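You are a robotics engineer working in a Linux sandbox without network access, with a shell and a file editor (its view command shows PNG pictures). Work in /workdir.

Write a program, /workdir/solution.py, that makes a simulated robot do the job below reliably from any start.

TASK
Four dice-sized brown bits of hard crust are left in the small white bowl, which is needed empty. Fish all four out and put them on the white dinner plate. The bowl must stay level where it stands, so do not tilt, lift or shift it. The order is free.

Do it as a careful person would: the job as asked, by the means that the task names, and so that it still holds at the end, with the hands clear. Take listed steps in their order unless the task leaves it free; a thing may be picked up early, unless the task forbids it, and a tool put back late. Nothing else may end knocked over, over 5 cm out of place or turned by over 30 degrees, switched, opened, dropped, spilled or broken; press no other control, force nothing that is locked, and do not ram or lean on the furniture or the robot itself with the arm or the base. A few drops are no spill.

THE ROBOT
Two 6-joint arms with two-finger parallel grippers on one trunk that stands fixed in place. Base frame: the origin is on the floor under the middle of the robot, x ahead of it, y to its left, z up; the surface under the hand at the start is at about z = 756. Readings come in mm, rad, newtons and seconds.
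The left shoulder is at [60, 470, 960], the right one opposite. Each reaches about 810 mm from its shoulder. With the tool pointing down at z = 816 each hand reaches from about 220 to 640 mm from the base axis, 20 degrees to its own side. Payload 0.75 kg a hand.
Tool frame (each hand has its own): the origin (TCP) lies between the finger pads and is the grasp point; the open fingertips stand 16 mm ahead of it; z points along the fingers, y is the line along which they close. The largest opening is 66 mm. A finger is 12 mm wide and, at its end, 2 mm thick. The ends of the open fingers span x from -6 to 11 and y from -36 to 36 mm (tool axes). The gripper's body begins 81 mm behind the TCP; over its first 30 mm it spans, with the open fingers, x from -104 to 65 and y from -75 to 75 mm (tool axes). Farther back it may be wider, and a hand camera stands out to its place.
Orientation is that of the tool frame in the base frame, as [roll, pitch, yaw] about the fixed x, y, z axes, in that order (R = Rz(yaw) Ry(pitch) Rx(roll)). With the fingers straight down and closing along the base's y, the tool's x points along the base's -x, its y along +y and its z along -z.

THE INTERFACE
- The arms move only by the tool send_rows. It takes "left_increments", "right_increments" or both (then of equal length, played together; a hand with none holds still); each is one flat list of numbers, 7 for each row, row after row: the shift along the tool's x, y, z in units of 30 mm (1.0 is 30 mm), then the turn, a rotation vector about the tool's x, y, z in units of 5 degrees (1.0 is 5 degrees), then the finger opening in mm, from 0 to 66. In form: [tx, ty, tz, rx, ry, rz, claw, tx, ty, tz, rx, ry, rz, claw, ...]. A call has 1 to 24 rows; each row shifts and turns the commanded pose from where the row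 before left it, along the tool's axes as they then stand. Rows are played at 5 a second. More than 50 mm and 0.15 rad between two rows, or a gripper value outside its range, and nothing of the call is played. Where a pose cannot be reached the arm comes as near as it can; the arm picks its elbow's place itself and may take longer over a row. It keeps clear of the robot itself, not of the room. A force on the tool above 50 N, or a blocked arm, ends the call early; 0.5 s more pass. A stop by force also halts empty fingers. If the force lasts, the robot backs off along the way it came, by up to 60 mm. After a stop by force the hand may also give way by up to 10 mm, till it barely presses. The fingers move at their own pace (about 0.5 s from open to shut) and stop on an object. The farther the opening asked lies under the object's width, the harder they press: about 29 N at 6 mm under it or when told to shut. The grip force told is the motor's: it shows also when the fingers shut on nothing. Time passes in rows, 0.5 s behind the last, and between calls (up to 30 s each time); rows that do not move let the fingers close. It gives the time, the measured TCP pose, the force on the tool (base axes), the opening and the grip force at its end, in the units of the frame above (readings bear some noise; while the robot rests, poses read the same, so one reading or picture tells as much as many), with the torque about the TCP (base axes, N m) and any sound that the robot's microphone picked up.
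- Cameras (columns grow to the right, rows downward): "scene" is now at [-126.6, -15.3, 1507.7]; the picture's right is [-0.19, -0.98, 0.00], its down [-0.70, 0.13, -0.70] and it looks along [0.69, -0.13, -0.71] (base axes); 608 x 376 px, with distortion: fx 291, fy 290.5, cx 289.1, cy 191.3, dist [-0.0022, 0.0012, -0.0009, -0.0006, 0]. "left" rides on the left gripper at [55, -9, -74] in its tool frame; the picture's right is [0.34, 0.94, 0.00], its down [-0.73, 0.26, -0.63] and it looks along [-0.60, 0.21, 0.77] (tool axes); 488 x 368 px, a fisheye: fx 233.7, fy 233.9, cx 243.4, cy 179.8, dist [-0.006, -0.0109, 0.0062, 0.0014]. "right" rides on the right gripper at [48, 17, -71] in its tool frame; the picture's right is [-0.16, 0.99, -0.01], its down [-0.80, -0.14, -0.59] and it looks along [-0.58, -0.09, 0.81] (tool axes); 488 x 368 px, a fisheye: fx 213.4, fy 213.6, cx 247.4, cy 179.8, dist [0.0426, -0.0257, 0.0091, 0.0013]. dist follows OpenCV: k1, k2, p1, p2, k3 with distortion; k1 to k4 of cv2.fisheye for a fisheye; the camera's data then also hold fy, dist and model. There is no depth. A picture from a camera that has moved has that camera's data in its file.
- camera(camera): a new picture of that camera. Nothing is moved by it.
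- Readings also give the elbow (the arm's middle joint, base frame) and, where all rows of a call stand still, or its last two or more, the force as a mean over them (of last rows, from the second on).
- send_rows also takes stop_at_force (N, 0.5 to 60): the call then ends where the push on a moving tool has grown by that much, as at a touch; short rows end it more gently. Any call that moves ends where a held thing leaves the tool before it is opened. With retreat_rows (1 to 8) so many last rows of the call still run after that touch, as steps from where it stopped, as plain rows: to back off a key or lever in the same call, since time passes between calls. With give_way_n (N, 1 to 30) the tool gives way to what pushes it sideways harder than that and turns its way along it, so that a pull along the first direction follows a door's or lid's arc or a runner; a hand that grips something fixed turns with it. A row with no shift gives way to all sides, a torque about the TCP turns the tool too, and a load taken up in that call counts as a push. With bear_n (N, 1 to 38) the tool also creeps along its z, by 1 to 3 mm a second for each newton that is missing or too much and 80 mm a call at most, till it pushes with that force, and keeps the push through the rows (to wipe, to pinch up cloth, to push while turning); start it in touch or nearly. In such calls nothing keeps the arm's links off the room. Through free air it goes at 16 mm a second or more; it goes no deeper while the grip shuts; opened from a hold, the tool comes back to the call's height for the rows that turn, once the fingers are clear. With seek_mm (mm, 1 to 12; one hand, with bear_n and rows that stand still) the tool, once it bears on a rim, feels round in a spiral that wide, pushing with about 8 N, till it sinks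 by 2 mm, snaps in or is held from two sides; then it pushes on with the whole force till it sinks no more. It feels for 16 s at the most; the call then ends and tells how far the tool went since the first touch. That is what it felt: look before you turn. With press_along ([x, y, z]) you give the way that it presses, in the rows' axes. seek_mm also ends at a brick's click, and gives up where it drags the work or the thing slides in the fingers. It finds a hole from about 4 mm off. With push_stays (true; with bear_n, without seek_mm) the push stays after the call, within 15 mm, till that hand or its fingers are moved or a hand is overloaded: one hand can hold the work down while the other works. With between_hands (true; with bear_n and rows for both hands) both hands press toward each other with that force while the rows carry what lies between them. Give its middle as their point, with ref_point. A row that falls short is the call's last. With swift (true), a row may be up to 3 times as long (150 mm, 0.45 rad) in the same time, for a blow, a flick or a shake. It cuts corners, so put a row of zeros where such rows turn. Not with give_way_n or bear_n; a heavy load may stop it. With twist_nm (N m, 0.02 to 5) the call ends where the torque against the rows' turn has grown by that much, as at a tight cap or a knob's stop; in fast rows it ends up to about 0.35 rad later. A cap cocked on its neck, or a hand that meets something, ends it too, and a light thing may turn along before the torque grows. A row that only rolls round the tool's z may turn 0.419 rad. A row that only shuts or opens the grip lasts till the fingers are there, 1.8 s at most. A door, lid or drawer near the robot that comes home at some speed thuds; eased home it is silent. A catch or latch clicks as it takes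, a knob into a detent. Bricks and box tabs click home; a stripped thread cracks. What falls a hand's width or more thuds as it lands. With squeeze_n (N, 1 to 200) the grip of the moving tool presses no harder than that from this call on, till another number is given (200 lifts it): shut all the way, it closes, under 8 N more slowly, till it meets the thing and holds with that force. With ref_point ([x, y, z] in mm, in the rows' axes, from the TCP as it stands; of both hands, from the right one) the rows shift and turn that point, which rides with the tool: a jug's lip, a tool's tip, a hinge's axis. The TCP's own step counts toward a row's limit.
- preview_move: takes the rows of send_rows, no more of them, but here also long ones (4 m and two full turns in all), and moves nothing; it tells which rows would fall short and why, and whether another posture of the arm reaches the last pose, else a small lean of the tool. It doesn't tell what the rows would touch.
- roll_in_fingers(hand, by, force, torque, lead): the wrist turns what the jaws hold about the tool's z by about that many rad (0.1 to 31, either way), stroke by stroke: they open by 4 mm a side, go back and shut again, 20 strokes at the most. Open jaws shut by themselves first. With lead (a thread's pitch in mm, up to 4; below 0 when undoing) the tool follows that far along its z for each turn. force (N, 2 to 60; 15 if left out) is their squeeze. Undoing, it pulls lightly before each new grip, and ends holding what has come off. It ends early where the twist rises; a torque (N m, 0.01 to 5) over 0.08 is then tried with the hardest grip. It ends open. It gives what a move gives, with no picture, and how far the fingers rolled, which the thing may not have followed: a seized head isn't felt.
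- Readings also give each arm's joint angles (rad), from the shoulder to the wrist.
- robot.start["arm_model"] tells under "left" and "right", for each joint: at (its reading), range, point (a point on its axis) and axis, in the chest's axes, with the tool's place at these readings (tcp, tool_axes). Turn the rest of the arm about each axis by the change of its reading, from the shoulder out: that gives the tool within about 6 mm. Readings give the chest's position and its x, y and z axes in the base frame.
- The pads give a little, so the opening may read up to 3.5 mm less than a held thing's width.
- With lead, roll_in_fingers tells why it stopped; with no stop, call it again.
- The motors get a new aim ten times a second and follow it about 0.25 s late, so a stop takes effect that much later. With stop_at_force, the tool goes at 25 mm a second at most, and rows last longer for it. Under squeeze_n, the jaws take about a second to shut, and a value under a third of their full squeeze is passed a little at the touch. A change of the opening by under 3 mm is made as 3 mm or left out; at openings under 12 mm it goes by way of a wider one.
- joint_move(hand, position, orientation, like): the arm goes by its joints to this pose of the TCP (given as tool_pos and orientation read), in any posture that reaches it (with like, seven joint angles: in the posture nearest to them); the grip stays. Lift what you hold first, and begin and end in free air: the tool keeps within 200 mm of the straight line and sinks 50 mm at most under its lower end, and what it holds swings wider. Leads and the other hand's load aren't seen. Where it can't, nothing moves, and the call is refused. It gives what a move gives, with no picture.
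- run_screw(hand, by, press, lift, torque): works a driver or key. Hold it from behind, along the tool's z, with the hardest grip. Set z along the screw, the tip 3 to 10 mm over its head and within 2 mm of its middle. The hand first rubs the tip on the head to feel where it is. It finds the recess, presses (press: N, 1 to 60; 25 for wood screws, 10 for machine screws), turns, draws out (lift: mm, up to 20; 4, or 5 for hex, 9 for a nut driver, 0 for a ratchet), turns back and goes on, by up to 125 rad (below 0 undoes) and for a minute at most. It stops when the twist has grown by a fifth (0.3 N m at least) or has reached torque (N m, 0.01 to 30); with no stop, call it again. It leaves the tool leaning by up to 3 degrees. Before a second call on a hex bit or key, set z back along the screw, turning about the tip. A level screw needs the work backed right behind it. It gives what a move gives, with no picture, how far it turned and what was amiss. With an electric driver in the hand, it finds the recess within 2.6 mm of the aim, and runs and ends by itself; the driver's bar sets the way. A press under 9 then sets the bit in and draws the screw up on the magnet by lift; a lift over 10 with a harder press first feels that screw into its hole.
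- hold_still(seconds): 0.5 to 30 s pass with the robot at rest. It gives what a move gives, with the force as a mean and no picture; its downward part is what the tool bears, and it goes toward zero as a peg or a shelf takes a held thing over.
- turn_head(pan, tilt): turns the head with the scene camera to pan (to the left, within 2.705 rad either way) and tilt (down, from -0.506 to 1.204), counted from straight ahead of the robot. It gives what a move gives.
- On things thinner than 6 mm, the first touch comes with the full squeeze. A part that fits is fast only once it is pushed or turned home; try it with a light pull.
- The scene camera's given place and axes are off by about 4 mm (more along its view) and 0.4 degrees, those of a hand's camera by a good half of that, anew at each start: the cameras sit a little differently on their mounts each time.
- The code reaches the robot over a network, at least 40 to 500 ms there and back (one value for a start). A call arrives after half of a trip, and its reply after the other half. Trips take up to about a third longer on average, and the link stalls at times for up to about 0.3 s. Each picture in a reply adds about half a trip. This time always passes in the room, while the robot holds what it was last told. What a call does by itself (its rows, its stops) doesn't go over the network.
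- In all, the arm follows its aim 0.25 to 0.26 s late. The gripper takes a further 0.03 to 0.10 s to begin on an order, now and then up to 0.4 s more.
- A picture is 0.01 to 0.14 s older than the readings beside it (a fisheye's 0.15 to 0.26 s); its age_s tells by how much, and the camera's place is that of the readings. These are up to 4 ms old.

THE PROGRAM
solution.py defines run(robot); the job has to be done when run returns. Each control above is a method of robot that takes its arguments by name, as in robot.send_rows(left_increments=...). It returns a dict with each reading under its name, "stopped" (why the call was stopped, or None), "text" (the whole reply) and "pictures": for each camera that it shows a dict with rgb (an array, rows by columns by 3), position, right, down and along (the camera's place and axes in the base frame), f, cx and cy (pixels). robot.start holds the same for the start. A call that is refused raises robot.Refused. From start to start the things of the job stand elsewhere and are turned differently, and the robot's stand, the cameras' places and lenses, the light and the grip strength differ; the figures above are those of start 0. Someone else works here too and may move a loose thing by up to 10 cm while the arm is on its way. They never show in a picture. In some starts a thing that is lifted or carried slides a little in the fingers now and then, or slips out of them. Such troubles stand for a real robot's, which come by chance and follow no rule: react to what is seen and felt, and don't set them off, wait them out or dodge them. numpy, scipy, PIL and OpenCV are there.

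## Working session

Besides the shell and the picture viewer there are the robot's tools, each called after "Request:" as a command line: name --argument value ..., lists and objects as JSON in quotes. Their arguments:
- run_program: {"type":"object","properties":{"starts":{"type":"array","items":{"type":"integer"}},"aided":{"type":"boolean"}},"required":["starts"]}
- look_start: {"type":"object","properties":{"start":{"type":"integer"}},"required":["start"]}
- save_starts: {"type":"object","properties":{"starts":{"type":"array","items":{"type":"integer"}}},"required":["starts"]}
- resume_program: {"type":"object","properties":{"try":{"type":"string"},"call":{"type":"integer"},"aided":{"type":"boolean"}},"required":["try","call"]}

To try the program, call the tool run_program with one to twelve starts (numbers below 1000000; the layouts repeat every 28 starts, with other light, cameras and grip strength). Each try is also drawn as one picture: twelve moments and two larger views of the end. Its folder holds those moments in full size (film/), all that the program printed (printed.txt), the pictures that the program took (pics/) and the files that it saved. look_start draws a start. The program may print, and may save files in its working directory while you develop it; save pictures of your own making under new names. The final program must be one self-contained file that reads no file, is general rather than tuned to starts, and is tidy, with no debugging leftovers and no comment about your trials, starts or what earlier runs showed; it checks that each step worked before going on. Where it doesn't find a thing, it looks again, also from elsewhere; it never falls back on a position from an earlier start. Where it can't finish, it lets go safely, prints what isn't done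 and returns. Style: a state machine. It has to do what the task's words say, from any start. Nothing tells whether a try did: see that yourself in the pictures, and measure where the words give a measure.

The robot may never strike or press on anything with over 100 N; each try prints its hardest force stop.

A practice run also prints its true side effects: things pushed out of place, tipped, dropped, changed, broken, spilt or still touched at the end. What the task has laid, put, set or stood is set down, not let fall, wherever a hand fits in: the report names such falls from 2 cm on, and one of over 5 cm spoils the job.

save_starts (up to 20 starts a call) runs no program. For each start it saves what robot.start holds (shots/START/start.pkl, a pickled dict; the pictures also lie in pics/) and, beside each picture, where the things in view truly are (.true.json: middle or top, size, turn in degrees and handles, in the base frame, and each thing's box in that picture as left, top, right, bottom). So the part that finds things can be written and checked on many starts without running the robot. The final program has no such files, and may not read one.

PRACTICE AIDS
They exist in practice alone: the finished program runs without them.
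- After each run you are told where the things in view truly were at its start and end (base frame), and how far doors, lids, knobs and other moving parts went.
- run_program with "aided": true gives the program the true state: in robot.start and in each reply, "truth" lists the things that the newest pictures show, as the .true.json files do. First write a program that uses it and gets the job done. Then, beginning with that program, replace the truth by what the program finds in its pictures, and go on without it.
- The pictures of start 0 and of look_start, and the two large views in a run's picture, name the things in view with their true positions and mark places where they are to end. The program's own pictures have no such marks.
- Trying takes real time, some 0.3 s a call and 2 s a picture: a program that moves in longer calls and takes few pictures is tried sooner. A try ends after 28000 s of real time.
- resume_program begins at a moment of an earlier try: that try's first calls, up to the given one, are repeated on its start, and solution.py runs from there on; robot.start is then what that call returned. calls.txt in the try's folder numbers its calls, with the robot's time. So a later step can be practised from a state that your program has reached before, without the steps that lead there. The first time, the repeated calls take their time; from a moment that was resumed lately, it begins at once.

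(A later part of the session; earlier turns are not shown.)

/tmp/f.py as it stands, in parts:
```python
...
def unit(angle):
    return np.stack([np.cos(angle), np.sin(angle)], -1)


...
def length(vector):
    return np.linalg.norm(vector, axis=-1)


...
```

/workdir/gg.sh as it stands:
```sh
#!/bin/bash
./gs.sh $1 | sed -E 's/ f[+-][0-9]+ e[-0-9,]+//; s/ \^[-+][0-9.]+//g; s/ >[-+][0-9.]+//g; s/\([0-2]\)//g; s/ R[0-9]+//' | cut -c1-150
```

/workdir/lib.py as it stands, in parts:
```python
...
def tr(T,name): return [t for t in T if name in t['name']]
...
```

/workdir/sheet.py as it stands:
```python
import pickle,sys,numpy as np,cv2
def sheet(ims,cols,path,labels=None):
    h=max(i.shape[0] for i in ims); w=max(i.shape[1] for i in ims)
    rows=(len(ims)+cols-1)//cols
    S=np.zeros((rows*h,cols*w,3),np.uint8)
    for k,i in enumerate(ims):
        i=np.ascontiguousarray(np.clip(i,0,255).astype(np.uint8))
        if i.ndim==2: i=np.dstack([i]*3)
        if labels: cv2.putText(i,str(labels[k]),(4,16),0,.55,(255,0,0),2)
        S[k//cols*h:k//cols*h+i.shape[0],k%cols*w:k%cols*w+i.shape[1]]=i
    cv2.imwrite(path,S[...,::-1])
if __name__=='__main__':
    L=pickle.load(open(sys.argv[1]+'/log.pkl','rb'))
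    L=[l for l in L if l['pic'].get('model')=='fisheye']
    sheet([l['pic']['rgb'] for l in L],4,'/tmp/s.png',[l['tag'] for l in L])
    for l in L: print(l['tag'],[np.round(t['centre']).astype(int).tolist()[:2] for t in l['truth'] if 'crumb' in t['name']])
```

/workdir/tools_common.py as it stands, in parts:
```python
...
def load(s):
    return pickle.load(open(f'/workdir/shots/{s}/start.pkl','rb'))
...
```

Request:
run_program --starts '[31,34,37,41,43,45]' --aided true

```text
start 31: the program ran to its end; ended at 1405 s after 920 calls; force stops 0; side effects: mixing bowl was to be left alone; picture: runs/065_start31/film.png
truly, at the start (base frame, mm): crumb of crust middle [377.0, -726.0, 770.0], turned 143.0 degrees; dinner plate middle [502.0, -943.0, 774.0], turned 93.0 degrees; crumb of crust middle [438.0, -717.0, 771.0], turned -24.0 degrees; small bowl middle [397.0, -708.0, 792.0], turned 28.0 degrees
truly, at the end (base frame, mm): crumb of crust middle [534.0, -946.0, 772.0], turned 15.0 degrees; dinner plate middle [502.0, -940.0, 774.0], turned 93.0 degrees; crumb of crust middle [519.0, -909.0, 772.0], turned -10.0 degrees; crumb of crust middle [390.0, -676.0, 770.0], turned 56.0 degrees; crumb of crust middle [503.0, -908.0, 771.0], turned -5.0 degrees; small bowl middle [439.0, -696.0, 792.0], turned 58.0 degrees; blank coaster middle [563.0, -770.0, 765.0], turned 15.0 degrees; eraser middle [709.0, -751.0, 773.0], turned -162.0 degrees; crumpled paper middle [735.0, -670.0, 785.0], turned 69.0 degrees; badge press lever middle [314.0, -982.0, 879.0], turned to -0.0 degrees (shut 0.0, open 21.0); whiteboard eraser middle [820.0, -746.0, 777.0], turned 176.0 degrees; badge press middle [318.0, -1025.0, 832.0], turned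 -174.0 degrees; glue stick cap middle [779.0, -912.0, 839.0], turned -174.0 degrees; badge blank middle [195.0, -950.0, 767.0], turned -131.0 degrees; glue stick middle [779.0, -912.0, 800.0], turned -174.0 degrees; crumpled paper middle [848.0, -633.0, 785.0], turned 6.0 degrees
truly, parts that move: badge press lever turns from 0 (shut) to 21 (open) degrees: -0 at the start, -0 to -0 on the way, -0 at the end; desk top drawer slides from 0 (shut) to 447 (open) mm: 0 at the start, 0 to 0 on the way, 0 at the end; heat press start button slides from 0 (shut) to 2 (open) mm: -0 at the start, -0 to -0 on the way, -0 at the end; heat press platen turns from 0 (shut) to 80 (open) degrees: -0 at the start, -0 to -0 on the way, -0 at the end
LIFT was interrupted: stopped in row 1 (right hand): the held thing left the tool; the commanded pose is now the measured one
RECOVER was interrupted: stopped in row 1 (right hand): the held thing left the tool; the commanded pose is now the measured one
LIFT was interrupted: stopped in row 2 (right hand): the held thing left the tool; the commanded pose is now the measured one
Not done: 3 of the 4 bits were last seen on the plate, 1 in the bowl.
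LOCA1 APPR31 GRAS18 RAKE2 SET_3 SEAR3 bowl 44

start 34: the program ran to its end; ended at 935 s after 690 calls; force stops 0; side effects: none; picture: runs/065_start34/film.png
truly, at the start (base frame, mm): crumb of crust middle [433.0, 103.0, 760.0], turned 28.0 degrees; dinner plate middle [610.0, 175.0, 765.0], turned -100.0 degrees; crumb of crust middle [422.0, 133.0, 760.0], turned 108.0 degrees; crumb of crust middle [395.0, 107.0, 760.0], turned 90.0 degrees; crumb of crust middle [390.0, 147.0, 760.0], turned -96.0 degrees; small bowl middle [402.0, 126.0, 782.0], turned 89.0 degrees; badge press lever middle [632.0, -6.0, 869.0], turned to -0.0 degrees (shut 0.0, open 21.0); crumpled paper middle [354.0, 441.0, 775.0], turned -180.0 degrees; eraser middle [473.0, 425.0, 763.0], turned -22.0 degrees; blank coaster middle [453.0, 274.0, 755.0], turned 89.0 degrees; nail polish cap middle [589.0, -199.0, 809.0], turned -91.0 degrees; glue stick cap middle [632.0, 451.0, 829.0], turned -91.0 degrees; badge blank middle [608.0, -130.0, 757.0], turned -72.0 degrees; nail polish bottle middle [589.0, -199.0, 775.0], turned -91.0 degrees; whiteboard eraser middle [473.0, 513.0, 767.0], turned -101.0 degrees; tape roll middle [553.0, 512.0, 771.0], turned -91.0 degrees
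truly, at the end (base frame, mm): dinner plate middle [610.0, 175.0, 765.0], turned -100.0 degrees; crumb of crust middle [345.0, 127.0, 760.0], turned 88.0 degrees; crumb of crust middle [353.0, 149.0, 760.0], turned -89.0 degrees; small bowl middle [398.0, 128.0, 782.0], turned 87.0 degrees; blank coaster middle [453.0, 274.0, 755.0], turned 89.0 degrees; badge press lever middle [632.0, -6.0, 869.0], turned to -0.0 degrees (shut 0.0, open 21.0); crumpled paper middle [354.0, 441.0, 775.0], turned -180.0 degrees; eraser middle [473.0, 425.0, 763.0], turned -22.0 degrees; badge press middle [675.0, -11.0, 822.0], turned -96.0 degrees; badge blank middle [608.0, -130.0, 757.0], turned -72.0 degrees; nail polish cap middle [589.0, -199.0, 809.0], turned -91.0 degrees; top coat cap middle [613.0, -259.0, 809.0], turned -91.0 degrees; whiteboard eraser middle [473.0, 513.0, 767.0], turned -101.0 degrees; glue stick cap middle [632.0, 451.0, 829.0], turned -91.0 degrees; nail polish bottle middle [589.0, -199.0, 775.0], turned -91.0 degrees; badge blank middle [667.0, -120.0, 757.0], turned -107.0 degrees
truly, parts that move: badge press lever turns from 0 (shut) to 21 (open) degrees: -0 at the start, -0 to -0 on the way, -0 at the end; label maker a key slides from 0 (shut) to 2 (open) mm: -0 at the start, -0 to -0 on the way, -0 at the end; desk top drawer slides from 0 (shut) to 447 (open) mm: 0 at the start, 0 to 0 on the way, 0 at the end; heat press start button slides from 0 (shut) to 2 (open) mm: -0 at the start, -0 to -0 on the way, -0 at the end; heat press platen turns from 0 (shut) to 80 (open) degrees: -0 at the start, -0 to -0 on the way, -0 at the end; label maker z key slides from 0 (shut) to 2 (open) mm: -0 at the start, -0 to -0 on the way, -0 at the end
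LIFT was interrupted: stopped in row 6 (left hand): the held thing left the tool; the commanded pose is now the measured one
Not done: 2 of the 4 bits were last seen on the plate, 2 in the bowl.
LOCA1 APPR31 GRAS10 RAKE3 SET_2 SEAR4 bowl 4

start 37: the program ran to its end; ended at 937 s after 872 calls; force stops 0; side effects: none; picture: runs/065_start37/film.png
truly, at the start (base frame, mm): dinner plate middle [482.0, 957.0, 771.0], turned 143.0 degrees; crumb of crust middle [396.0, 767.0, 767.0], turned 138.0 degrees; small bowl middle [411.0, 738.0, 788.0], turned 154.0 degrees
truly, at the end (base frame, mm): crumb of crust middle [449.0, 960.0, 770.0], turned -120.0 degrees; dinner plate middle [481.0, 957.0, 771.0], turned 143.0 degrees; crumb of crust middle [487.0, 957.0, 769.0], turned 107.0 degrees; crumb of crust middle [474.0, 989.0, 770.0], turned -173.0 degrees; crumb of crust middle [465.0, 934.0, 769.0], turned 19.0 degrees; small bowl middle [407.0, 742.0, 788.0], turned 151.0 degrees; badge press lever middle [648.0, 860.0, 877.0], turned to -0.0 degrees (shut 0.0, open 21.0); blank coaster middle [303.0, 965.0, 763.0], turned 96.0 degrees; badge press middle [667.0, 899.0, 830.0], turned -26.0 degrees; heat press start button middle [586.0, 1080.0, 777.0], slid to -0.0 (shut 0.0, open 2.0); gold bangle middle [408.0, 1140.0, 764.0], turned -40.0 degrees; glue stick cap middle [280.0, 1144.0, 836.0], turned -40.0 degrees; glue stick middle [280.0, 1144.0, 797.0], turned -40.0 degrees; silver ring middle [721.0, 1000.0, 763.0], turned -40.0 degrees; eraser middle [179.0, 934.0, 765.0], turned 30.0 degrees; heat press platen middle [619.0, 1189.0, 818.0], turned to -0.0 degrees (shut 0.0, open 80.0)
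truly, parts that move: badge press lever turns from 0 (shut) to 21 (open) degrees: -0 at the start, -0 to -0 on the way, -0 at the end; desk top drawer slides from 0 (shut) to 447 (open) mm: 28.4 at the start, 28.4 to 28.4 on the way, 28.4 at the end; heat press start button slides from 0 (shut) to 2 (open) mm: -0 at the start, -0 to -0 on the way, -0 at the end; heat press platen turns from 0 (shut) to 80 (open) degrees: -0 at the start, -0 to -0 on the way, -0 at the end
LIFT was interrupted: stopped in row 1 (left hand): the held thing left the tool; the commanded pose is now the measured one
LIFT was interrupted: stopped in row 2 (left hand): the held thing left the tool; the commanded pose is now the measured one
CARRY was interrupted: stopped in row 8 (left hand): the held thing left the tool; the commanded pose is now the measured one
LIFT was interrupted: stopped in row 1 (left hand): the held thing left the tool; the commanded pose is now the measured one
LIFT was interrupted: stopped in row 2 (left hand): the held thing left the tool; the commanded pose is now the measured one
LOCA1 APPR24 GRAS13 RAKE8 SET_4 bowl 6

start 41: the program ran to its end; ended at 827 s after 745 calls; force stops 0; side effects: mixing bowl was pushed out of place; mixing bowl was to be left alone; picture: runs/065_start41/film.png
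truly, at the start (base frame, mm): 
truly, at the end (base frame, mm): 
truly, parts that move: badge press lever turns from 0 (shut) to 21 (open) degrees: -0 at the start, -0 to -0 on the way, -0 at the end; label maker s key slides from 0 (shut) to 2 (open) mm: -0 at the start, -0 to -0 on the way, -0 at the end; label maker d key slides from 0 (shut) to 2 (open) mm: -0 at the start, -0 to -0 on the way, -0 at the end; desk top drawer slides from 0 (shut) to 447 (open) mm: 0 at the start, 0 to 0 on the way, 0 at the end; label maker z key slides from 0 (shut) to 2 (open) mm: -0 at the start, -0 to -0 on the way, -0 at the end; heat press start button slides from 0 (shut) to 2 (open) mm: -0 at the start, -0 to -0 on the way, -0 at the end; heat press platen turns from 0 (shut) to 80 (open) degrees: -0 at the start, -0 to -0 on the way, -0 at the end
LIFT was interrupted: stopped in row 1 (left hand): the held thing left the tool; the commanded pose is now the measured one
LIFT was interrupted: stopped in row 1 (left hand): the held thing left the tool; the commanded pose is now the measured one
LIFT was interrupted: stopped in row 1 (left hand): the held thing left the tool; the commanded pose is now the measured one
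GRASP was interrupted: stopped in row 1 (left hand): the held thing left the tool; the commanded pose is now the measured one
LIFT was interrupted: stopped in row 1 (left hand): the held thing left the tool; the commanded pose is now the measured one
LOCA1 APPR22 GRAS13 RAKE5 SET_4 bowl 55

start 43: the program ran to its end; ended at 1307 s after 1024 calls; force stops 0; side effects: none; picture: runs/065_start43/film.png
truly, at the start (base frame, mm): crumb of crust middle [405.0, 149.0, 775.0], turned -58.0 degrees; dinner plate middle [609.0, 216.0, 780.0], turned 1.0 degrees; crumb of crust middle [394.0, 188.0, 775.0], turned 118.0 degrees; crumb of crust middle [359.0, 149.0, 775.0], turned -134.0 degrees; crumb of crust middle [352.0, 192.0, 775.0], turned 49.0 degrees; small bowl middle [370.0, 166.0, 795.0], turned 106.0 degrees; crumpled paper middle [340.0, 500.0, 790.0], turned 129.0 degrees; blank coaster middle [415.0, 349.0, 770.0], turned 37.0 degrees; eraser middle [437.0, 461.0, 773.0], turned -18.0 degrees; badge press lever middle [627.0, 37.0, 884.0], turned to -0.0 degrees (shut 0.0, open 21.0); crumpled paper middle [348.0, 600.0, 790.0], turned 91.0 degrees; whiteboard eraser middle [459.0, 562.0, 782.0], turned -99.0 degrees; nail polish cap middle [597.0, -146.0, 824.0], turned -89.0 degrees; badge blank middle [605.0, -79.0, 772.0], turned -70.0 degrees; nail polish bottle middle [597.0, -146.0, 790.0], turned -89.0 degrees; glue stick cap middle [620.0, 505.0, 844.0], turned -89.0 degrees
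truly, at the end (base frame, mm): crumb of crust middle [339.0, 189.0, 775.0], turned -61.0 degrees; dinner plate middle [608.0, 216.0, 780.0], turned 1.0 degrees; crumb of crust middle [592.0, 245.0, 777.0], turned -16.0 degrees; crumb of crust middle [358.0, 204.0, 775.0], turned -139.0 degrees; crumb of crust middle [581.0, 212.0, 778.0], turned -155.0 degrees; small bowl middle [379.0, 161.0, 795.0], turned 102.0 degrees; blank coaster middle [415.0, 349.0, 770.0], turned 37.0 degrees; badge press lever middle [627.0, 37.0, 884.0], turned to -0.0 degrees (shut 0.0, open 21.0); eraser middle [437.0, 461.0, 773.0], turned -18.0 degrees; badge press middle [668.0, 48.0, 837.0], turned -76.0 degrees; badge blank middle [605.0, -79.0, 772.0], turned -70.0 degrees; crumpled paper middle [340.0, 500.0, 790.0], turned 129.0 degrees; nail polish cap middle [597.0, -146.0, 824.0], turned -89.0 degrees; nail polish bottle middle [597.0, -146.0, 790.0], turned -89.0 degrees; label maker delete button middle [621.0, -451.0, 803.0], slid to -0.0 (shut 0.0, open 2.0); glue stick cap middle [620.0, 505.0, 844.0], turned -89.0 degrees
truly, parts that move: badge press lever turns from 0 (shut) to 21 (open) degrees: -0 at the start, -0 to -0 on the way, -0 at the end; label maker delete button slides from 0 (shut) to 2 (open) mm: -0 at the start, -0 to -0 on the way, -0 at the end; desk top drawer slides from 0 (shut) to 447 (open) mm: 0 at the start, 0 to 0 on the way, 0 at the end; label maker z key slides from 0 (shut) to 2 (open) mm: -0 at the start, -0 to -0 on the way, -0 at the end; heat press start button slides from 0 (shut) to 2 (open) mm: -0 at the start, -0 to -0 on the way, -0 at the end; label maker x key slides from 0 (shut) to 2 (open) mm: -0 at the start, -0 to -0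 on the way, -0 at the end; heat press platen turns from 0 (shut) to 80 (open) degrees: -0 at the start, -0 to -0 on the way, -0 at the end; label maker c key slides from 0 (shut) to 2 (open) mm: -0 at the start, -0 to -0 on the way, -0 at the end
LIFT was interrupted: stopped in row 1 (left hand): the held thing left the tool; the commanded pose is now the measured one
RECOVER was interrupted: stopped in row 1 (left hand): the held thing left the tool; the commanded pose is now the measured one
Not done: 2 of the 4 bits were last seen on the plate, 2 in the bowl.
LOCA1 APPR31 GRAS10 RAKE15 SET_2 bowl 10

start 45: the program ran to its end; ended at 1603 s after 1069 calls; force stops 0; side effects: none; picture: runs/065_start45/film.png
truly, at the start (base frame, mm): crumb of crust middle [355.0, 131.0, 773.0], turned 34.0 degrees; dinner plate middle [529.0, 246.0, 778.0], turned 95.0 degrees; crumb of crust middle [356.0, 178.0, 773.0], turned -47.0 degrees; crumb of crust middle [303.0, 141.0, 773.0], turned -97.0 degrees; crumb of crust middle [318.0, 184.0, 773.0], turned -117.0 degrees; small bowl middle [340.0, 161.0, 795.0], turned 75.0 degrees; nail polish cap middle [530.0, -109.0, 822.0], turned -41.0 degrees; blank coaster middle [317.0, 410.0, 768.0], turned 129.0 degrees; badge press lever middle [601.0, 82.0, 882.0], turned to -0.0 degrees (shut 0.0, open 21.0); nail polish bottle middle [530.0, -109.0, 788.0], turned -41.0 degrees; badge blank middle [565.0, -40.0, 770.0], turned -90.0 degrees; eraser middle [358.0, 498.0, 771.0], turned -38.0 degrees; crumpled paper middle [275.0, 543.0, 788.0], turned 135.0 degrees; gel polish cap middle [622.0, -107.0, 822.0], turned -85.0 degrees; top coat cap middle [597.0, -159.0, 822.0], turned -85.0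 degrees; gel polish bottle middle [622.0, -107.0, 788.0], turned -85.0 degrees
truly, at the end (base frame, mm): dinner plate middle [529.0, 246.0, 778.0], turned 95.0 degrees; crumb of crust middle [295.0, 94.0, 773.0], turned -36.0 degrees; crumb of crust middle [521.0, 268.0, 774.0], turned 71.0 degrees; crumb of crust middle [272.0, 148.0, 773.0], turned -103.0 degrees; small bowl middle [323.0, 138.0, 795.0], turned 82.0 degrees; badge press lever middle [601.0, 82.0, 882.0], turned to -0.0 degrees (shut 0.0, open 21.0); blank coaster middle [317.0, 410.0, 768.0], turned 129.0 degrees; nail polish cap middle [530.0, -109.0, 822.0], turned -41.0 degrees; badge blank middle [565.0, -40.0, 770.0], turned -90.0 degrees; nail polish bottle middle [530.0, -109.0, 788.0], turned -41.0 degrees; badge press middle [644.0, 86.0, 835.0], turned -85.0 degrees; eraser middle [358.0, 498.0, 771.0], turned -38.0 degrees; badge blank middle [634.0, -42.0, 770.0], turned -108.0 degrees; gel polish cap middle [622.0, -107.0, 822.0], turned -85.0 degrees; label maker delete button middle [612.0, -405.0, 801.0], slid to -0.0 (shut 0.0, open 2.0); gel polish bottle middle [622.0, -107.0, 788.0], turned -85.0 degrees
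truly, parts that move: badge press lever turns from 0 (shut) to 21 (open) degrees: -0 at the start, -0 to -0 on the way, -0 at the end; label maker m key slides from 0 (shut) to 2 (open) mm: -0 at the start, -0 to -0 on the way, -0 at the end; label maker delete button slides from 0 (shut) to 2 (open) mm: -0 at the start, -0 to -0 on the way, -0 at the end; desk top drawer slides from 0 (shut) to 447 (open) mm: 0 at the start, 0 to 0 on the way, 0 at the end; heat press start button slides from 0 (shut) to 2 (open) mm: -0 at the start, -0 to -0 on the way, -0 at the end; label maker b key slides from 0 (shut) to 2 (open) mm: -0 at the start, -0 to -0 on the way, -0 at the end; heat press platen turns from 0 (shut) to 80 (open) degrees: -0 at the start, -0 to -0 on the way, -0 at the end
GRASP was interrupted: stopped in row 1 (left hand): the held thing left the tool; the commanded pose is now the measured one
GRASP was interrupted: stopped in row 1 (left hand): the held thing left the tool; the commanded pose is now the measured one
Not done: 2 of the 4 bits were last seen on the plate, 2 in the bowl.
LOCA1 APPR31 GRAS23 RAKE4 SET_2 SEAR1 bowl 29
```

```bash
cd /workdir && cat gs.sh; for s in 34 43 45; do echo == $s; grep -E ' G [0-9]+s' runs/065_start$s/trace.txt | sed -E 's/^ *[0-9.]+ //; s/ \^[-+][0-9.]+//g; s/ >[-+][0-9.]+//g; s/\([0-1]\)//g; s/ t[0-9]+//g' | awk '{for(i=1;i<=NF;i++) if($i ~ /^r[0-9]+$/){ if(substr($i,2)+0>=43) print; break}}' | cut -c1-150; done
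```

```text
#!/bin/bash
for d in runs/$1*; do echo $d; grep -h ' G ' $d/trace.txt | sed 's/^ *[0-9.]* G //'; done
== 34
G 476s l23,0 w18/25 R1 c19x12 a-85 r55 $64 f-1 e-0,-1 o21.3 v+0.1 o17.0 g4 o17.0 g4 =17.0 ok B1
G 724s l17,3 w11/18 R1 c21x11 a65 r56 $125 f+3 e-1,-0 o17.8 v+0.0 o13.2 g2 o12.2 g4 =12.2 FAIL B1
G 775s l20,-6 w16/23 R1 c19x13 a-86 r51 $132 f+1 e-0,0 o20.0 v+0.6 o11.9 g3 o11.1 g0 =11.1 FAIL B0
G 822s l20,3 w16/23 R1 c19x13 a55 r50 $135 f+3 e0,-0 o19.2 v+0.4 o0.0 g7 =0.0 FAIL B1
== 43
G 471s l20,3 w12/19 R1 c24x13 a74 r43 $37 f+6 e-0,0 o15.0 v-0.7 o4.8(4) =4.8 FAIL B4
G 1269s l-3,-23 w11/0 R5 c24x13 a-11 r44 $36 f+4 e-0,-1 z+4.3 s41 r48 D0.0 =0.0 raked B0
== 45
G 590s l23,3 w21/28 R3 c17x12 a-73 r51 $52 f+1 e-0,1 o24.0 v-0.7 =13.8 FAIL B0
G 639s l23,0 w15/22 R2 c17x11 a84 r53 $53 f+0 e-1,-0 o17.9 v+0.0 o11.0(2) =11.0 FAIL B2
G 694s l23,3 w16/23 R2 c17x11 a80 r53 $72 f-0 e1,-0 o18.6 v+0.0 o11.8 g1(4) =11.8 FAIL B4
G 748s l23,3 w20/27 R1 c20x12 a82 r52 $59 f-0 e-0,1 o23.5 v+0.0 o12.0 g14 =12.0 FAIL B1
G 797s l6,-20 w10/0 R3 c17x11 a-16 r44 $16 f+2 e-1,2 z+5.5 s40 r24 D0.0 =0.0 raked B0
G 988s l23,0 w18/25 R2 c17x12 a-79 r53 $67 f-0 e-1,1 o22.1 v-0.1 o12.5 g4(2) o11.4 g0 =11.4 FAIL B2
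G 1044s l23,-3 w20/27 R2 c20x12 a-83 r53 $73 f+0 e1,1 o23.0 v+0.4 o12.0 g3 =12.0 FAIL B0
G 1092s l23,0 w17/24 R2 c17x12 a-84 r53 $84 f-0 e0,1 o21.0 v+0.1 o12.5 g2 o9.9 g0 =9.9 FAIL B1
G 1145s l23,0 w19/26 R1 c20x12 a-83 r53 $88 f-0 e0,1 o22.1 v+0.0 o9.4 g1(2) =9.4 FAIL B2
G 1202s l23,-3 w18/25 R2 c17x12 a-85 r53 $94 f+1 e0,0 o21.1 v-1.5 o12.3 g9 o10.9 g0 =10.9 FAIL B1
G 1251s l23,3 w17/24 R2 c17x12 a90 r53 $109 f-0 e-1,2 o20.5 v+0.2 o12.5 g2 o9.9 g0 =9.9 FAIL B0
G 1306s l23,-3 w20/27 R2 c20x12 a-86 r52 $107 f+1 e-0,-1 o23.0 v+0.2 o11.8 g16 o10.7 g0 =10.7 FAIL B1
G 1354s l20,-3 w20/27 R1 c20x12 a-75 r52 $117 f-0 e-0,1 o22.7 v+0.2 o12.2 g2 o9.4 g0(11) =9.4 FAIL B13
G 1410s l23,-3 w17/24 R2 c17x12 a-86 r53 $96 f-0 e-2,0 o19.4 v+0.0 o12.2 g3 o11.0 g0 =11.0 FAIL B1
G 1481s l23,-3 w17/24 R1 c17x12 a-85 r54 $114 f-0 e-1,-0 o20.0 v+0.2 o11.5 =11.5 FAIL B0
G 1559s l23,3 w20/27 R1 c20x12 a85 r53 $106 f-0 e1,0 o23.8 v-0.0 o10.9 g5(2) o10.6 g0 =10.6 FAIL B3
```

```bash
cd /workdir && for s in 31 37 41; do echo == $s; grep -E ' G [0-9]+s' runs/065_start$s/trace.txt | sed -E 's/^ *[0-9.]+ //; s/ \^[-+][0-9.]+//g; s/ >[-+][0-9.]+//g; s/\([0-1]\)//g; s/ t[0-9]+//g' | cut -c1-150; done; echo; grep -E ' G [0-9]+s' runs/065_start43/trace.txt | sed -E 's/^ *[0-9.]+ //; s/ \^[-+][0-9.]+//g; s/ >[-+][0-9.]+//g; s/\([0-1]\)//g; s/ t[0-9]+//g' | cut -c1-150 | tail -18
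```

```text
== 31
G 40s l-11,0 w15/28 R7 c18x12 a80 r23 $1 f-2 e1,-3 o17.8 v-0.2 o15.2 g3 o15.2 g3 =15.2 ok B3
G 110s l23,-3 w15/28 R6 c23x12 a-19 r39 $4 f-1 e-1,1 o18.0 v-0.2 o10.8 g5(3) o10.8 g5 =10.4 ok B2
G 193s l6,20 w18/0 R4 c19x12 a74 r38 $12 f-1 e-1,-0(3) z+6.7 s36 r13 D0.0 =0.0 raked B4
G 259s l0,3 w17/30 R6 c19x12 a-87 r13 $4 f-1 e1,0 o20.0 v+0.1 o17.2 g3 o16.0 g2 =16.0 ok B1
G 321s l6,20 w16/0 R4 c19x11 a-65 r39 $21 f-1 e1,1 z+3.2 s18 r30 D1.0 =0.0 raked B1
G 377s l-11,0 w11/18 R6 c19x11 a-5 r27 $13 f-1 e-1,0(2) o14.8 v+0.4 o10.2 g5(2) o10.0 g4 =10.0 ok B3
G 465s l20,-6 w18/28 R4 c19x12 a-45 r41 $25 f-0 e1,1 o22.6 v-0.0 o10.8 g8(3) o6.0 g5(3) =6.0 FAIL B5
G 528s l23,0 w15/22 R2 c19x12 a-25 r48 $48 f+0 e1,-0(5) o18.4 v+1.0 o11.6 g5(2) =4.0(15) FAIL B17
G 598s l23,3 w18/25 R3 c18x12 a53 r52 $48 f+0 e1,-2 o20.6 v-0.2 o18.6 g5 o18.6 g5 =18.6 ok B2
G 701s l23,0 w21/28 R2 c23x12 a-83 r52 $51 f+0 e-1,-0 o23.6 v+0.1 o14.8 g6(4) o10.4 g0(2) =10.4 FAIL B3
G 770s l23,-3 w15/22 R3 c19x12 a-21 r52 $64 f+0 e0,1 o17.8 v+0.0 o9.6 g4 o6.0 g10(3) =4.0(41) FAIL B44
G 834s l20,-6 w12/19 R2 c19x12 a-5 r50 $61 f-0 e0,-1 o15.6 v+0.2 o10.8 g4 o7.2 g7(3) =6.4 ok B1
G 927s l26,-3 w20/27 R2 c23x12 a-76 r50 $55 f+0 e-2,-1 o23.6 v+0.2 o11.6 g2(4) =11.6 FAIL B3
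G 978s l23,0 w20/27 R3 c23x12 a-77 r51 $79 f+0 e-1,1 o23.8 v+0.3 o14.4 g4(4) o10.8 g0 =10.8 FAIL B4
G 1035s l23,-3 w20/27 R3 c23x12 a-73 r52 $90 f+0 e-2,-0 o23.8 v+0.2 o14.6 g5 o11.2 g0 =11.2 FAIL B2
G 1098s l23,3 w20/27 R2 c23x12 a-82 r53 $107 f+1 e-1,0 o23.0 v+0.2 o14.0 g2(2) o10.6 g0 =10.6 FAIL B4
G 1148s l23,3 w21/28 R2 c23x12 a-84 r52 $113 f+0 e-0,-0 o23.6 v-0.1 o14.0 g5(3) o14.8 g0 =14.8 FAIL B4
G 1202s l23,0 w20/27 R2 c23x12 a-80 r52 $124 f+0 e-1,0 o24.0 v+0.3 o14.6 g5(4) o10.0 g0 =10.0 FAIL B3
G 1255s l23,3 w21/28 R1 c23x12 a-77 r52 $129 f+1 e0,-0 o24.0 v+0.2 o12.8 g6(3) o10.4 g0 =10.4 FAIL B4
G 1304s l23,0 w21/28 R2 c23x12 a-74 r53 $138 f+1 e-1,0(2) o24.0 v-0.0 o13.0 g5 o11.0 g0 =11.0 FAIL B1
== 37
G 31s l20,0 w12/25 R5 c21x12 a-12 r37 $2 f-2 e-2,2 o14.2 v-0.1 o9.6 g12 o9.6 g12 =9.6 ok B1
G 95s l-6,-6 w16/26 R6 c18x12 a-89 r19 $3 f-1 e1,0 o19.8 v-0.4 o15.2 g4 o14.9 g4 =10.9 FAIL B1
G 135s l0,-14 w17/0 R10 c18x12 a68 r19 $6 f-1 e1,2 z+1.1 s7 r17 D1.0 =0.0 raked B1
G 174s l3,-20 w13/0 R6 c18x11 a17 r30 $6 f+0 e1,1 z+3.7 s8 r27 D1.4 =0.0 raked B0
G 205s l20,-3 w12/25 R5 c21x13 a-6 r35 $3 f-0 e-1,-2 o15.8 v-0.0 o11.2 g4 o11.2 g4 =11.2 ok B1
G 253s l-14,-3 w16/26 R6 c18x11 a75 r24 $5 f-0 e-1,1 o19.1 v-0.1 o17.2 g4 o17.2 g4 =17.2 ok B0
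G 303s l-9,0 w11/24 R5 c18x12 a-5 r16 $12 f+2 e1,-1 o14.2 v+0.0 o7.9 g12 o7.3 g5 =7.3 ok B0
G 374s l9,-20 w9/0 R4 c21x12 a-11 r47 $21 f+5 e-1,0 z+4.1 s40 r45 D0.6 =0.0 raked B0
G 413s l-3,-23 w11/0 R2 c18x11 a-27 r48 $25 f+3 e1,-0 z+3.1 s3 r47 D0.8 =0.0 raked B0
G 448s l20,0 w16/23 R1 c18x11 a53 r48 $32 f+1 e-1,-0 o18.2 g6 v+2.9 o23.1 v-4.0 o18.5 g4 o18.5 g3 =18.5 ok B1
G 507s l20,0 w18/25 R2 c21x12 a-82 r49 $32 f-1 e-1,-1 o22.1 v-0.1 o18.8 g3 o17.2 g3 =11.9 FAIL B1
G 549s l20,0 w19/26 R1 c21x13 a-60 r48 $31 f-1 e-0,-0 o22.8 v+0.3 o18.8 g6 o18.2 g4 =18.2 ok B2
G 590s l-6,0 w17/30 R10 c21x13 a25 r6 $9 f-0 e-1,0 o20.1 v+0.3 o16.2 g5 =4.6 FAIL B1
G 632s l6,20 w17/0 R6 c21x13 a-37 r32 $12 f-1 e-1,-1 z+4.6 s10 r26 D1.4(2) =0.0 raked B1
G 663s l3,-17 w14/0 R7 c21x12 a-14 r26 $16 f-1 e-0,1 z+3.5 s4 r48 D1.9 =0.0 raked B1
G 691s l9,0 w10/23 R5 c21x13 a-6 r29 $19 f+3 e2,1 o12.5 v+0.0 o5.6 g32 =5.6 FAIL B1
G 720s l6,17 w17/0 R6 c21x13 a-35 r29 $30 f-1 e-2,-0 z+3.0 s8 r25 D2.6(2) =0.0 raked B2
G 745s l0,9 w20/27 R3 c21x13 a-83 r25 $28 f-0 e-0,-0 o23.1 v-0.2 o20.5 g4 o20.1 g3 =20.1 ok B1
G 812s l9,-20 w10/0 R2 c21x12 a-13 r48 $46 f+5 e-0,0 z+2.6 s25 r48 D3.1 =0.0 raked B1
G 849s l23,0 w19/26 R2 c21x12 a-85 r49 $48 f-1 e-1,-1 o22.1 v+0.2 o18.8 g2 o16.2 g5 =10.6 FAIL B1
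G 892s l23,3 w19/26 R1 c21x12 a-79 r51 $71 f-1 e-1,-0 o21.8 v+0.0 o18.5 g3 o18.2 g2 =18.2 ok B1
== 41
G 33s l-11,3 w19/32 R4 r29 $7 f-1 e1,2 o22.0 v-0.2 o17.9 g6 o17.9 g5 =17.9 ok 
G 91s l-6,3 w17/30 R5 r20 $1 f-0 e2,0 o20.8 v-0.5 o17.9 g4(2) =8.1 FAIL 
G 132s l11,-3 w18/28 R6 c17x12 a77 r29 $6 f+1 e0,0 o20.9 v-0.2 o15.2 g11 o15.3 g5 =15.3 ok B2
G 182s l0,14 w14/0 R12 r22 $6 f-1 e1,-1 =0.0 raked 
G 209s l0,-17 w12/0 R5 c21x12 a0 r36 $6 f-1 e0,0 z+6.8 s9 r33 D0.2 =0.0 raked B1
G 238s l3,-11 w12/22 R6 c21x12 a-2 r32 $8 f-1 e1,-1 o15.2 v-0.5 o10.7 g6 o10.7 g6 =10.7 ok B3
G 284s l3,0 w16/29 R7 r23 $12 f+0 e1,-2 o18.9 v-0.4 o16.8 g3 =12.5 FAIL 
G 324s l0,11 w17/0 R11 r20 $12 f+0 e-1,1 =0.0 raked 
G 357s l17,-3 w19/29 R4 r43 $11 f-0 e-1,0 o22.0 v-0.1 o12.0 g6 =12.0 FAIL 
G 389s l14,14 w11/0 R4 r44 $15 f-1 e1,-0 =0.0 raked 
G 428s l11,-14 w16/0 R4 c20x12 a33 r41 $16 f-2 e-2,-2 z+3.9 s14 r38 D1.3(4) =0.0 raked B6
G 461s l20,3 w12/25 R4 r43 $18 f-2 e-1,-1 o15.5 v+0.4 o11.2 g5 o11.2 g4 =11.2 ok 
G 520s l-3,0 w11/24 R11 c18x12 a-4 r12 $13 f-0 e-0,0 o14.2 v+0.4 o9.4 g13 o9.4 g14 =9.4 ok B0
G 584s l23,-3 w17/24 R3 c17x12 a-81 r55 $38 f+3 e0,-1 o20.2 v+0.0 o15.6 g4 o15.5 g3 =15.5 ok B1
G 654s l23,0 w19/26 R2 r56 $45 f+2 e-1,0 o22.0 v-0.3 o13.3 g3 =10.5 FAIL 
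G 695s l23,0 w16/23 R3 r58 $60 f+2 e0,0 o19.1 v+0.2 =10.3 FAIL 
G 741s l23,0 w16/23 R2 r58 $80 f+2 e-3,-1 o19.1 v+0.0 o12.2 g6 =10.4 FAIL 
G 780s l20,3 w15/22 R3 r58 $85 f+2 e-1,-1 o18.2 v-0.7 o13.3 g5 o6.4 g19 =6.4 ok 

G 471s l20,3 w12/19 R1 c24x13 a74 r43 $37 f+6 e-0,0 o15.0 v-0.7 o4.8(4) =4.8 FAIL B4
G 514s l11,17 w16/0 R3 c24x13 a56 r40 $44 f+6 e0,1 z+4.9 s19 r45 D0.0 =0.0 raked B1
G 561s l3,-23 w27/0 R5 c24x13 a-21 r35 $48 f+3 e0,-0 z+4.9 s31 r29 D0.0 =0.0 raked B0
G 612s l9,20 w15/0 R5 c24x13 a47 r37 $43 f+5 e-1,0 z+5.8 s21 r42 D0.0 =0.0 raked B1
G 655s l9,20 w15/0 R5 c24x13 a46 r37 $49 f+5 e1,0 z+4.2 s19 r41 D0.0 =0.0 raked B1
G 693s l17,3 w11/18 R3 c24x13 a60 r39 $51 f+3 e1,0(8) o12.0 v+0.5 o3.5 =3.5 FAIL B8
G 739s l-3,23 w13/0 R6 c24x13 a-12 r30 $7 f+3 e-0,0 z+3.6 s31 r30 D0.0 =0.0 raked B0
G 788s l11,-3 w18/28 R4 c19x13 a-83 r35 $14 f+1 e1,-0 o20.8 v-0.1 o5.5 =5.5 FAIL B0
G 830s l9,0 w18/31 R5 c19x13 a87 r26 $10 f-0 e2,0 o21.0 v+0.3 o16.0 g3 =15.0 FAIL B1
G 877s l0,14 w17/0 R6 c18x12 a-44 r22 $11 f-1 e-1,-3 z+3.0 s14 r18 D0.0 =0.0 raked B0
G 920s l0,14 w17/0 R6 c24x13 a-27 r18 $9 f-4 e2,-3 z+4.4 s13 r16 D0.0 =0.0 raked B0
G 964s l0,3 w12/22 R6 c19x13 a1 r15 $33 f+5 e1,1 o14.5 v-1.6 o5.2 =5.2 FAIL B0
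G 1004s l0,14 w18/0 R5 c18x12 a-38 r22 $20 f-1 e-1,-2 z+6.7 s15 r20 D0.0 =0.0 raked B1
G 1049s l-3,14 w17/0 R6 c24x13 a-26 r19 $19 f+0 e-0,-2 z+4.7 s14 r20 D0.0 =0.0 raked B0
G 1089s l0,14 w18/0 R6 c18x12 a-37 r22 $29 f-3 e-1,-2 z+4.5 s13 r19 D0.0 =0.0 raked B1
G 1138s l0,14 w17/0 R7 c24x13 a-21 r17 $29 f-4 e1,-2 z+5.8 s12 r16 D0.0 =0.0 raked B1
G 1189s l6,0 w18/31 R5 c19x13 a-89 r19 $36 f-3 e-2,-0 o21.0 v-0.0 o16.0 g3 o16.0 g2 =15.2 ok B1
G 1269s l-3,-23 w11/0 R5 c24x13 a-11 r44 $36 f+4 e-0,-1 z+4.3 s41 r48 D0.0 =0.0 raked B0
```

```bash
cd /workdir && cat tools_common.py; cat > t_near.py <<'EOF'
from lib import *
import json,os
for s in sorted(map(int,os.listdir('shots'))):
    T={}
    for f in glob.glob(f'shots/{s}/pics/*.true.json'):
        J=json.load(open(f)); J=J if isinstance(J,list) else J.get('things',J)
        for t in J: T[(t['name'],tuple(t['centre']))]=t
    T=list(T.values()); b=tr(T,'small bowl')
    if not b: print(s,'-'); continue
    b=b[0]; o=[]
    for t in T:
        if 'crumb' in t['name'] or t is b: continue
        d=unit(np.radians(t.get('yaw',0))+np.array([0,np.pi/2]))@(np.array(b['centre'][:2])-t['centre'][:2])
        g=length(np.maximum(abs(d)-np.array(t['size'][:2])/2,0))-b['size'][0]/2
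        if 'plate' in t['name'] and 'platen' not in t['name'] or 'coaster' in t['name']: g=length(d)-t['size'][0]/2-b['size'][0]/2
        o.append((round(g),t['name'],int(t['size'][2])))
    print(s,sorted(o)[:3])
EOF
python t_near.py
```

```text
import pickle, json, glob, os, numpy as np, cv2
def load(s):
    return pickle.load(open(f'/workdir/shots/{s}/start.pkl','rb'))
def truth(s):
    out={}
    for f in glob.glob(f'/workdir/shots/{s}/pics/*.true.json'):
        for t in json.load(open(f))['things']:
            out[(t['name'],tuple(t.get('centre',t.get('top',[]))))]=t
    return list(out.values())Traceback (most recent call last):
  File "/workdir/t_near.py", line 14, in <module>
    g=length(np.maximum(abs(d)-np.array(t['size'][:2])/2,0))-b['size'][0]/2
                                        ~^^^^^^^^
KeyError: 'size'
```

```bash
cd /workdir && sed -i "s/if 'crumb' in t\['name'\] or t is b/if 'size' not in t or 'crumb' in t['name'] or t is b/" t_near.py && python t_near.py | sed "s/'//g" | head -30
```

```text
0 [(116, dinner plate, 24), (135, badge press, 140), (147, badge blank, 9)]
1 [(70, blank coaster, 6), (73, dinner plate, 23)]
2 [(84, dinner plate, 25), (249, badge blank, 9), (309, badge blank, 9)]
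3 [(95, dinner plate, 23)]
4 [(79, blank coaster, 6), (112, dinner plate, 25), (139, eraser, 11)]
5 [(28, blank coaster, 6), (55, dinner plate, 23), (140, badge press, 140)]
6 [(40, blank coaster, 6), (56, dinner plate, 25), (224, crumpled paper, 45)]
7 [(64, dinner plate, 25), (92, blank coaster, 6), (179, eraser, 11)]
8 [(61, dinner plate, 24), (77, blank coaster, 6), (176, eraser, 11)]
9 [(71, dinner plate, 24)]
10 [(59, badge press, 140), (84, dinner plate, 25), (171, badge blank, 9)]
11 [(91, dinner plate, 25), (104, blank coaster, 6), (150, badge press, 140)]
12 [(83, blank coaster, 6), (95, dinner plate, 24), (137, badge press, 140)]
13 -
14 [(39, blank coaster, 6), (67, dinner plate, 24), (166, eraser, 11)]
15 [(75, blank coaster, 6), (85, dinner plate, 25), (226, eraser, 11)]
16 [(32, blank coaster, 6), (81, dinner plate, 24), (177, eraser, 11)]
17 [(51, dinner plate, 25), (134, blank coaster, 6), (244, nail polish bottle, 46)]
18 [(61, blank coaster, 6), (86, dinner plate, 25), (156, crumpled paper, 45)]
19 [(109, dinner plate, 25), (176, nail polish cap, 36), (200, blank coaster, 6)]
20 [(57, blank coaster, 6), (92, dinner plate, 24), (186, crumpled paper, 45)]
21 [(117, blank coaster, 6), (131, dinner plate, 25), (205, badge blank, 9)]
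22 [(92, dinner plate, 24), (134, badge press, 140), (136, badge blank, 9)]
23 [(42, blank coaster, 6), (74, dinner plate, 24), (149, eraser, 11)]
24 [(114, badge blank, 9), (150, dinner plate, 24), (156, nail polish bottle, 46)]
25 [(95, dinner plate, 23), (159, badge press, 140), (234, badge blank, 9)]
26 [(121, blank coaster, 6), (133, dinner plate, 25), (225, badge blank, 9)]
27 [(41, blank coaster, 6), (79, dinner plate, 24), (203, eraser, 11)]
28 [(116, dinner plate, 24), (135, badge press, 140), (147, badge blank, 9)]
29 [(73, dinner plate, 23)]
```

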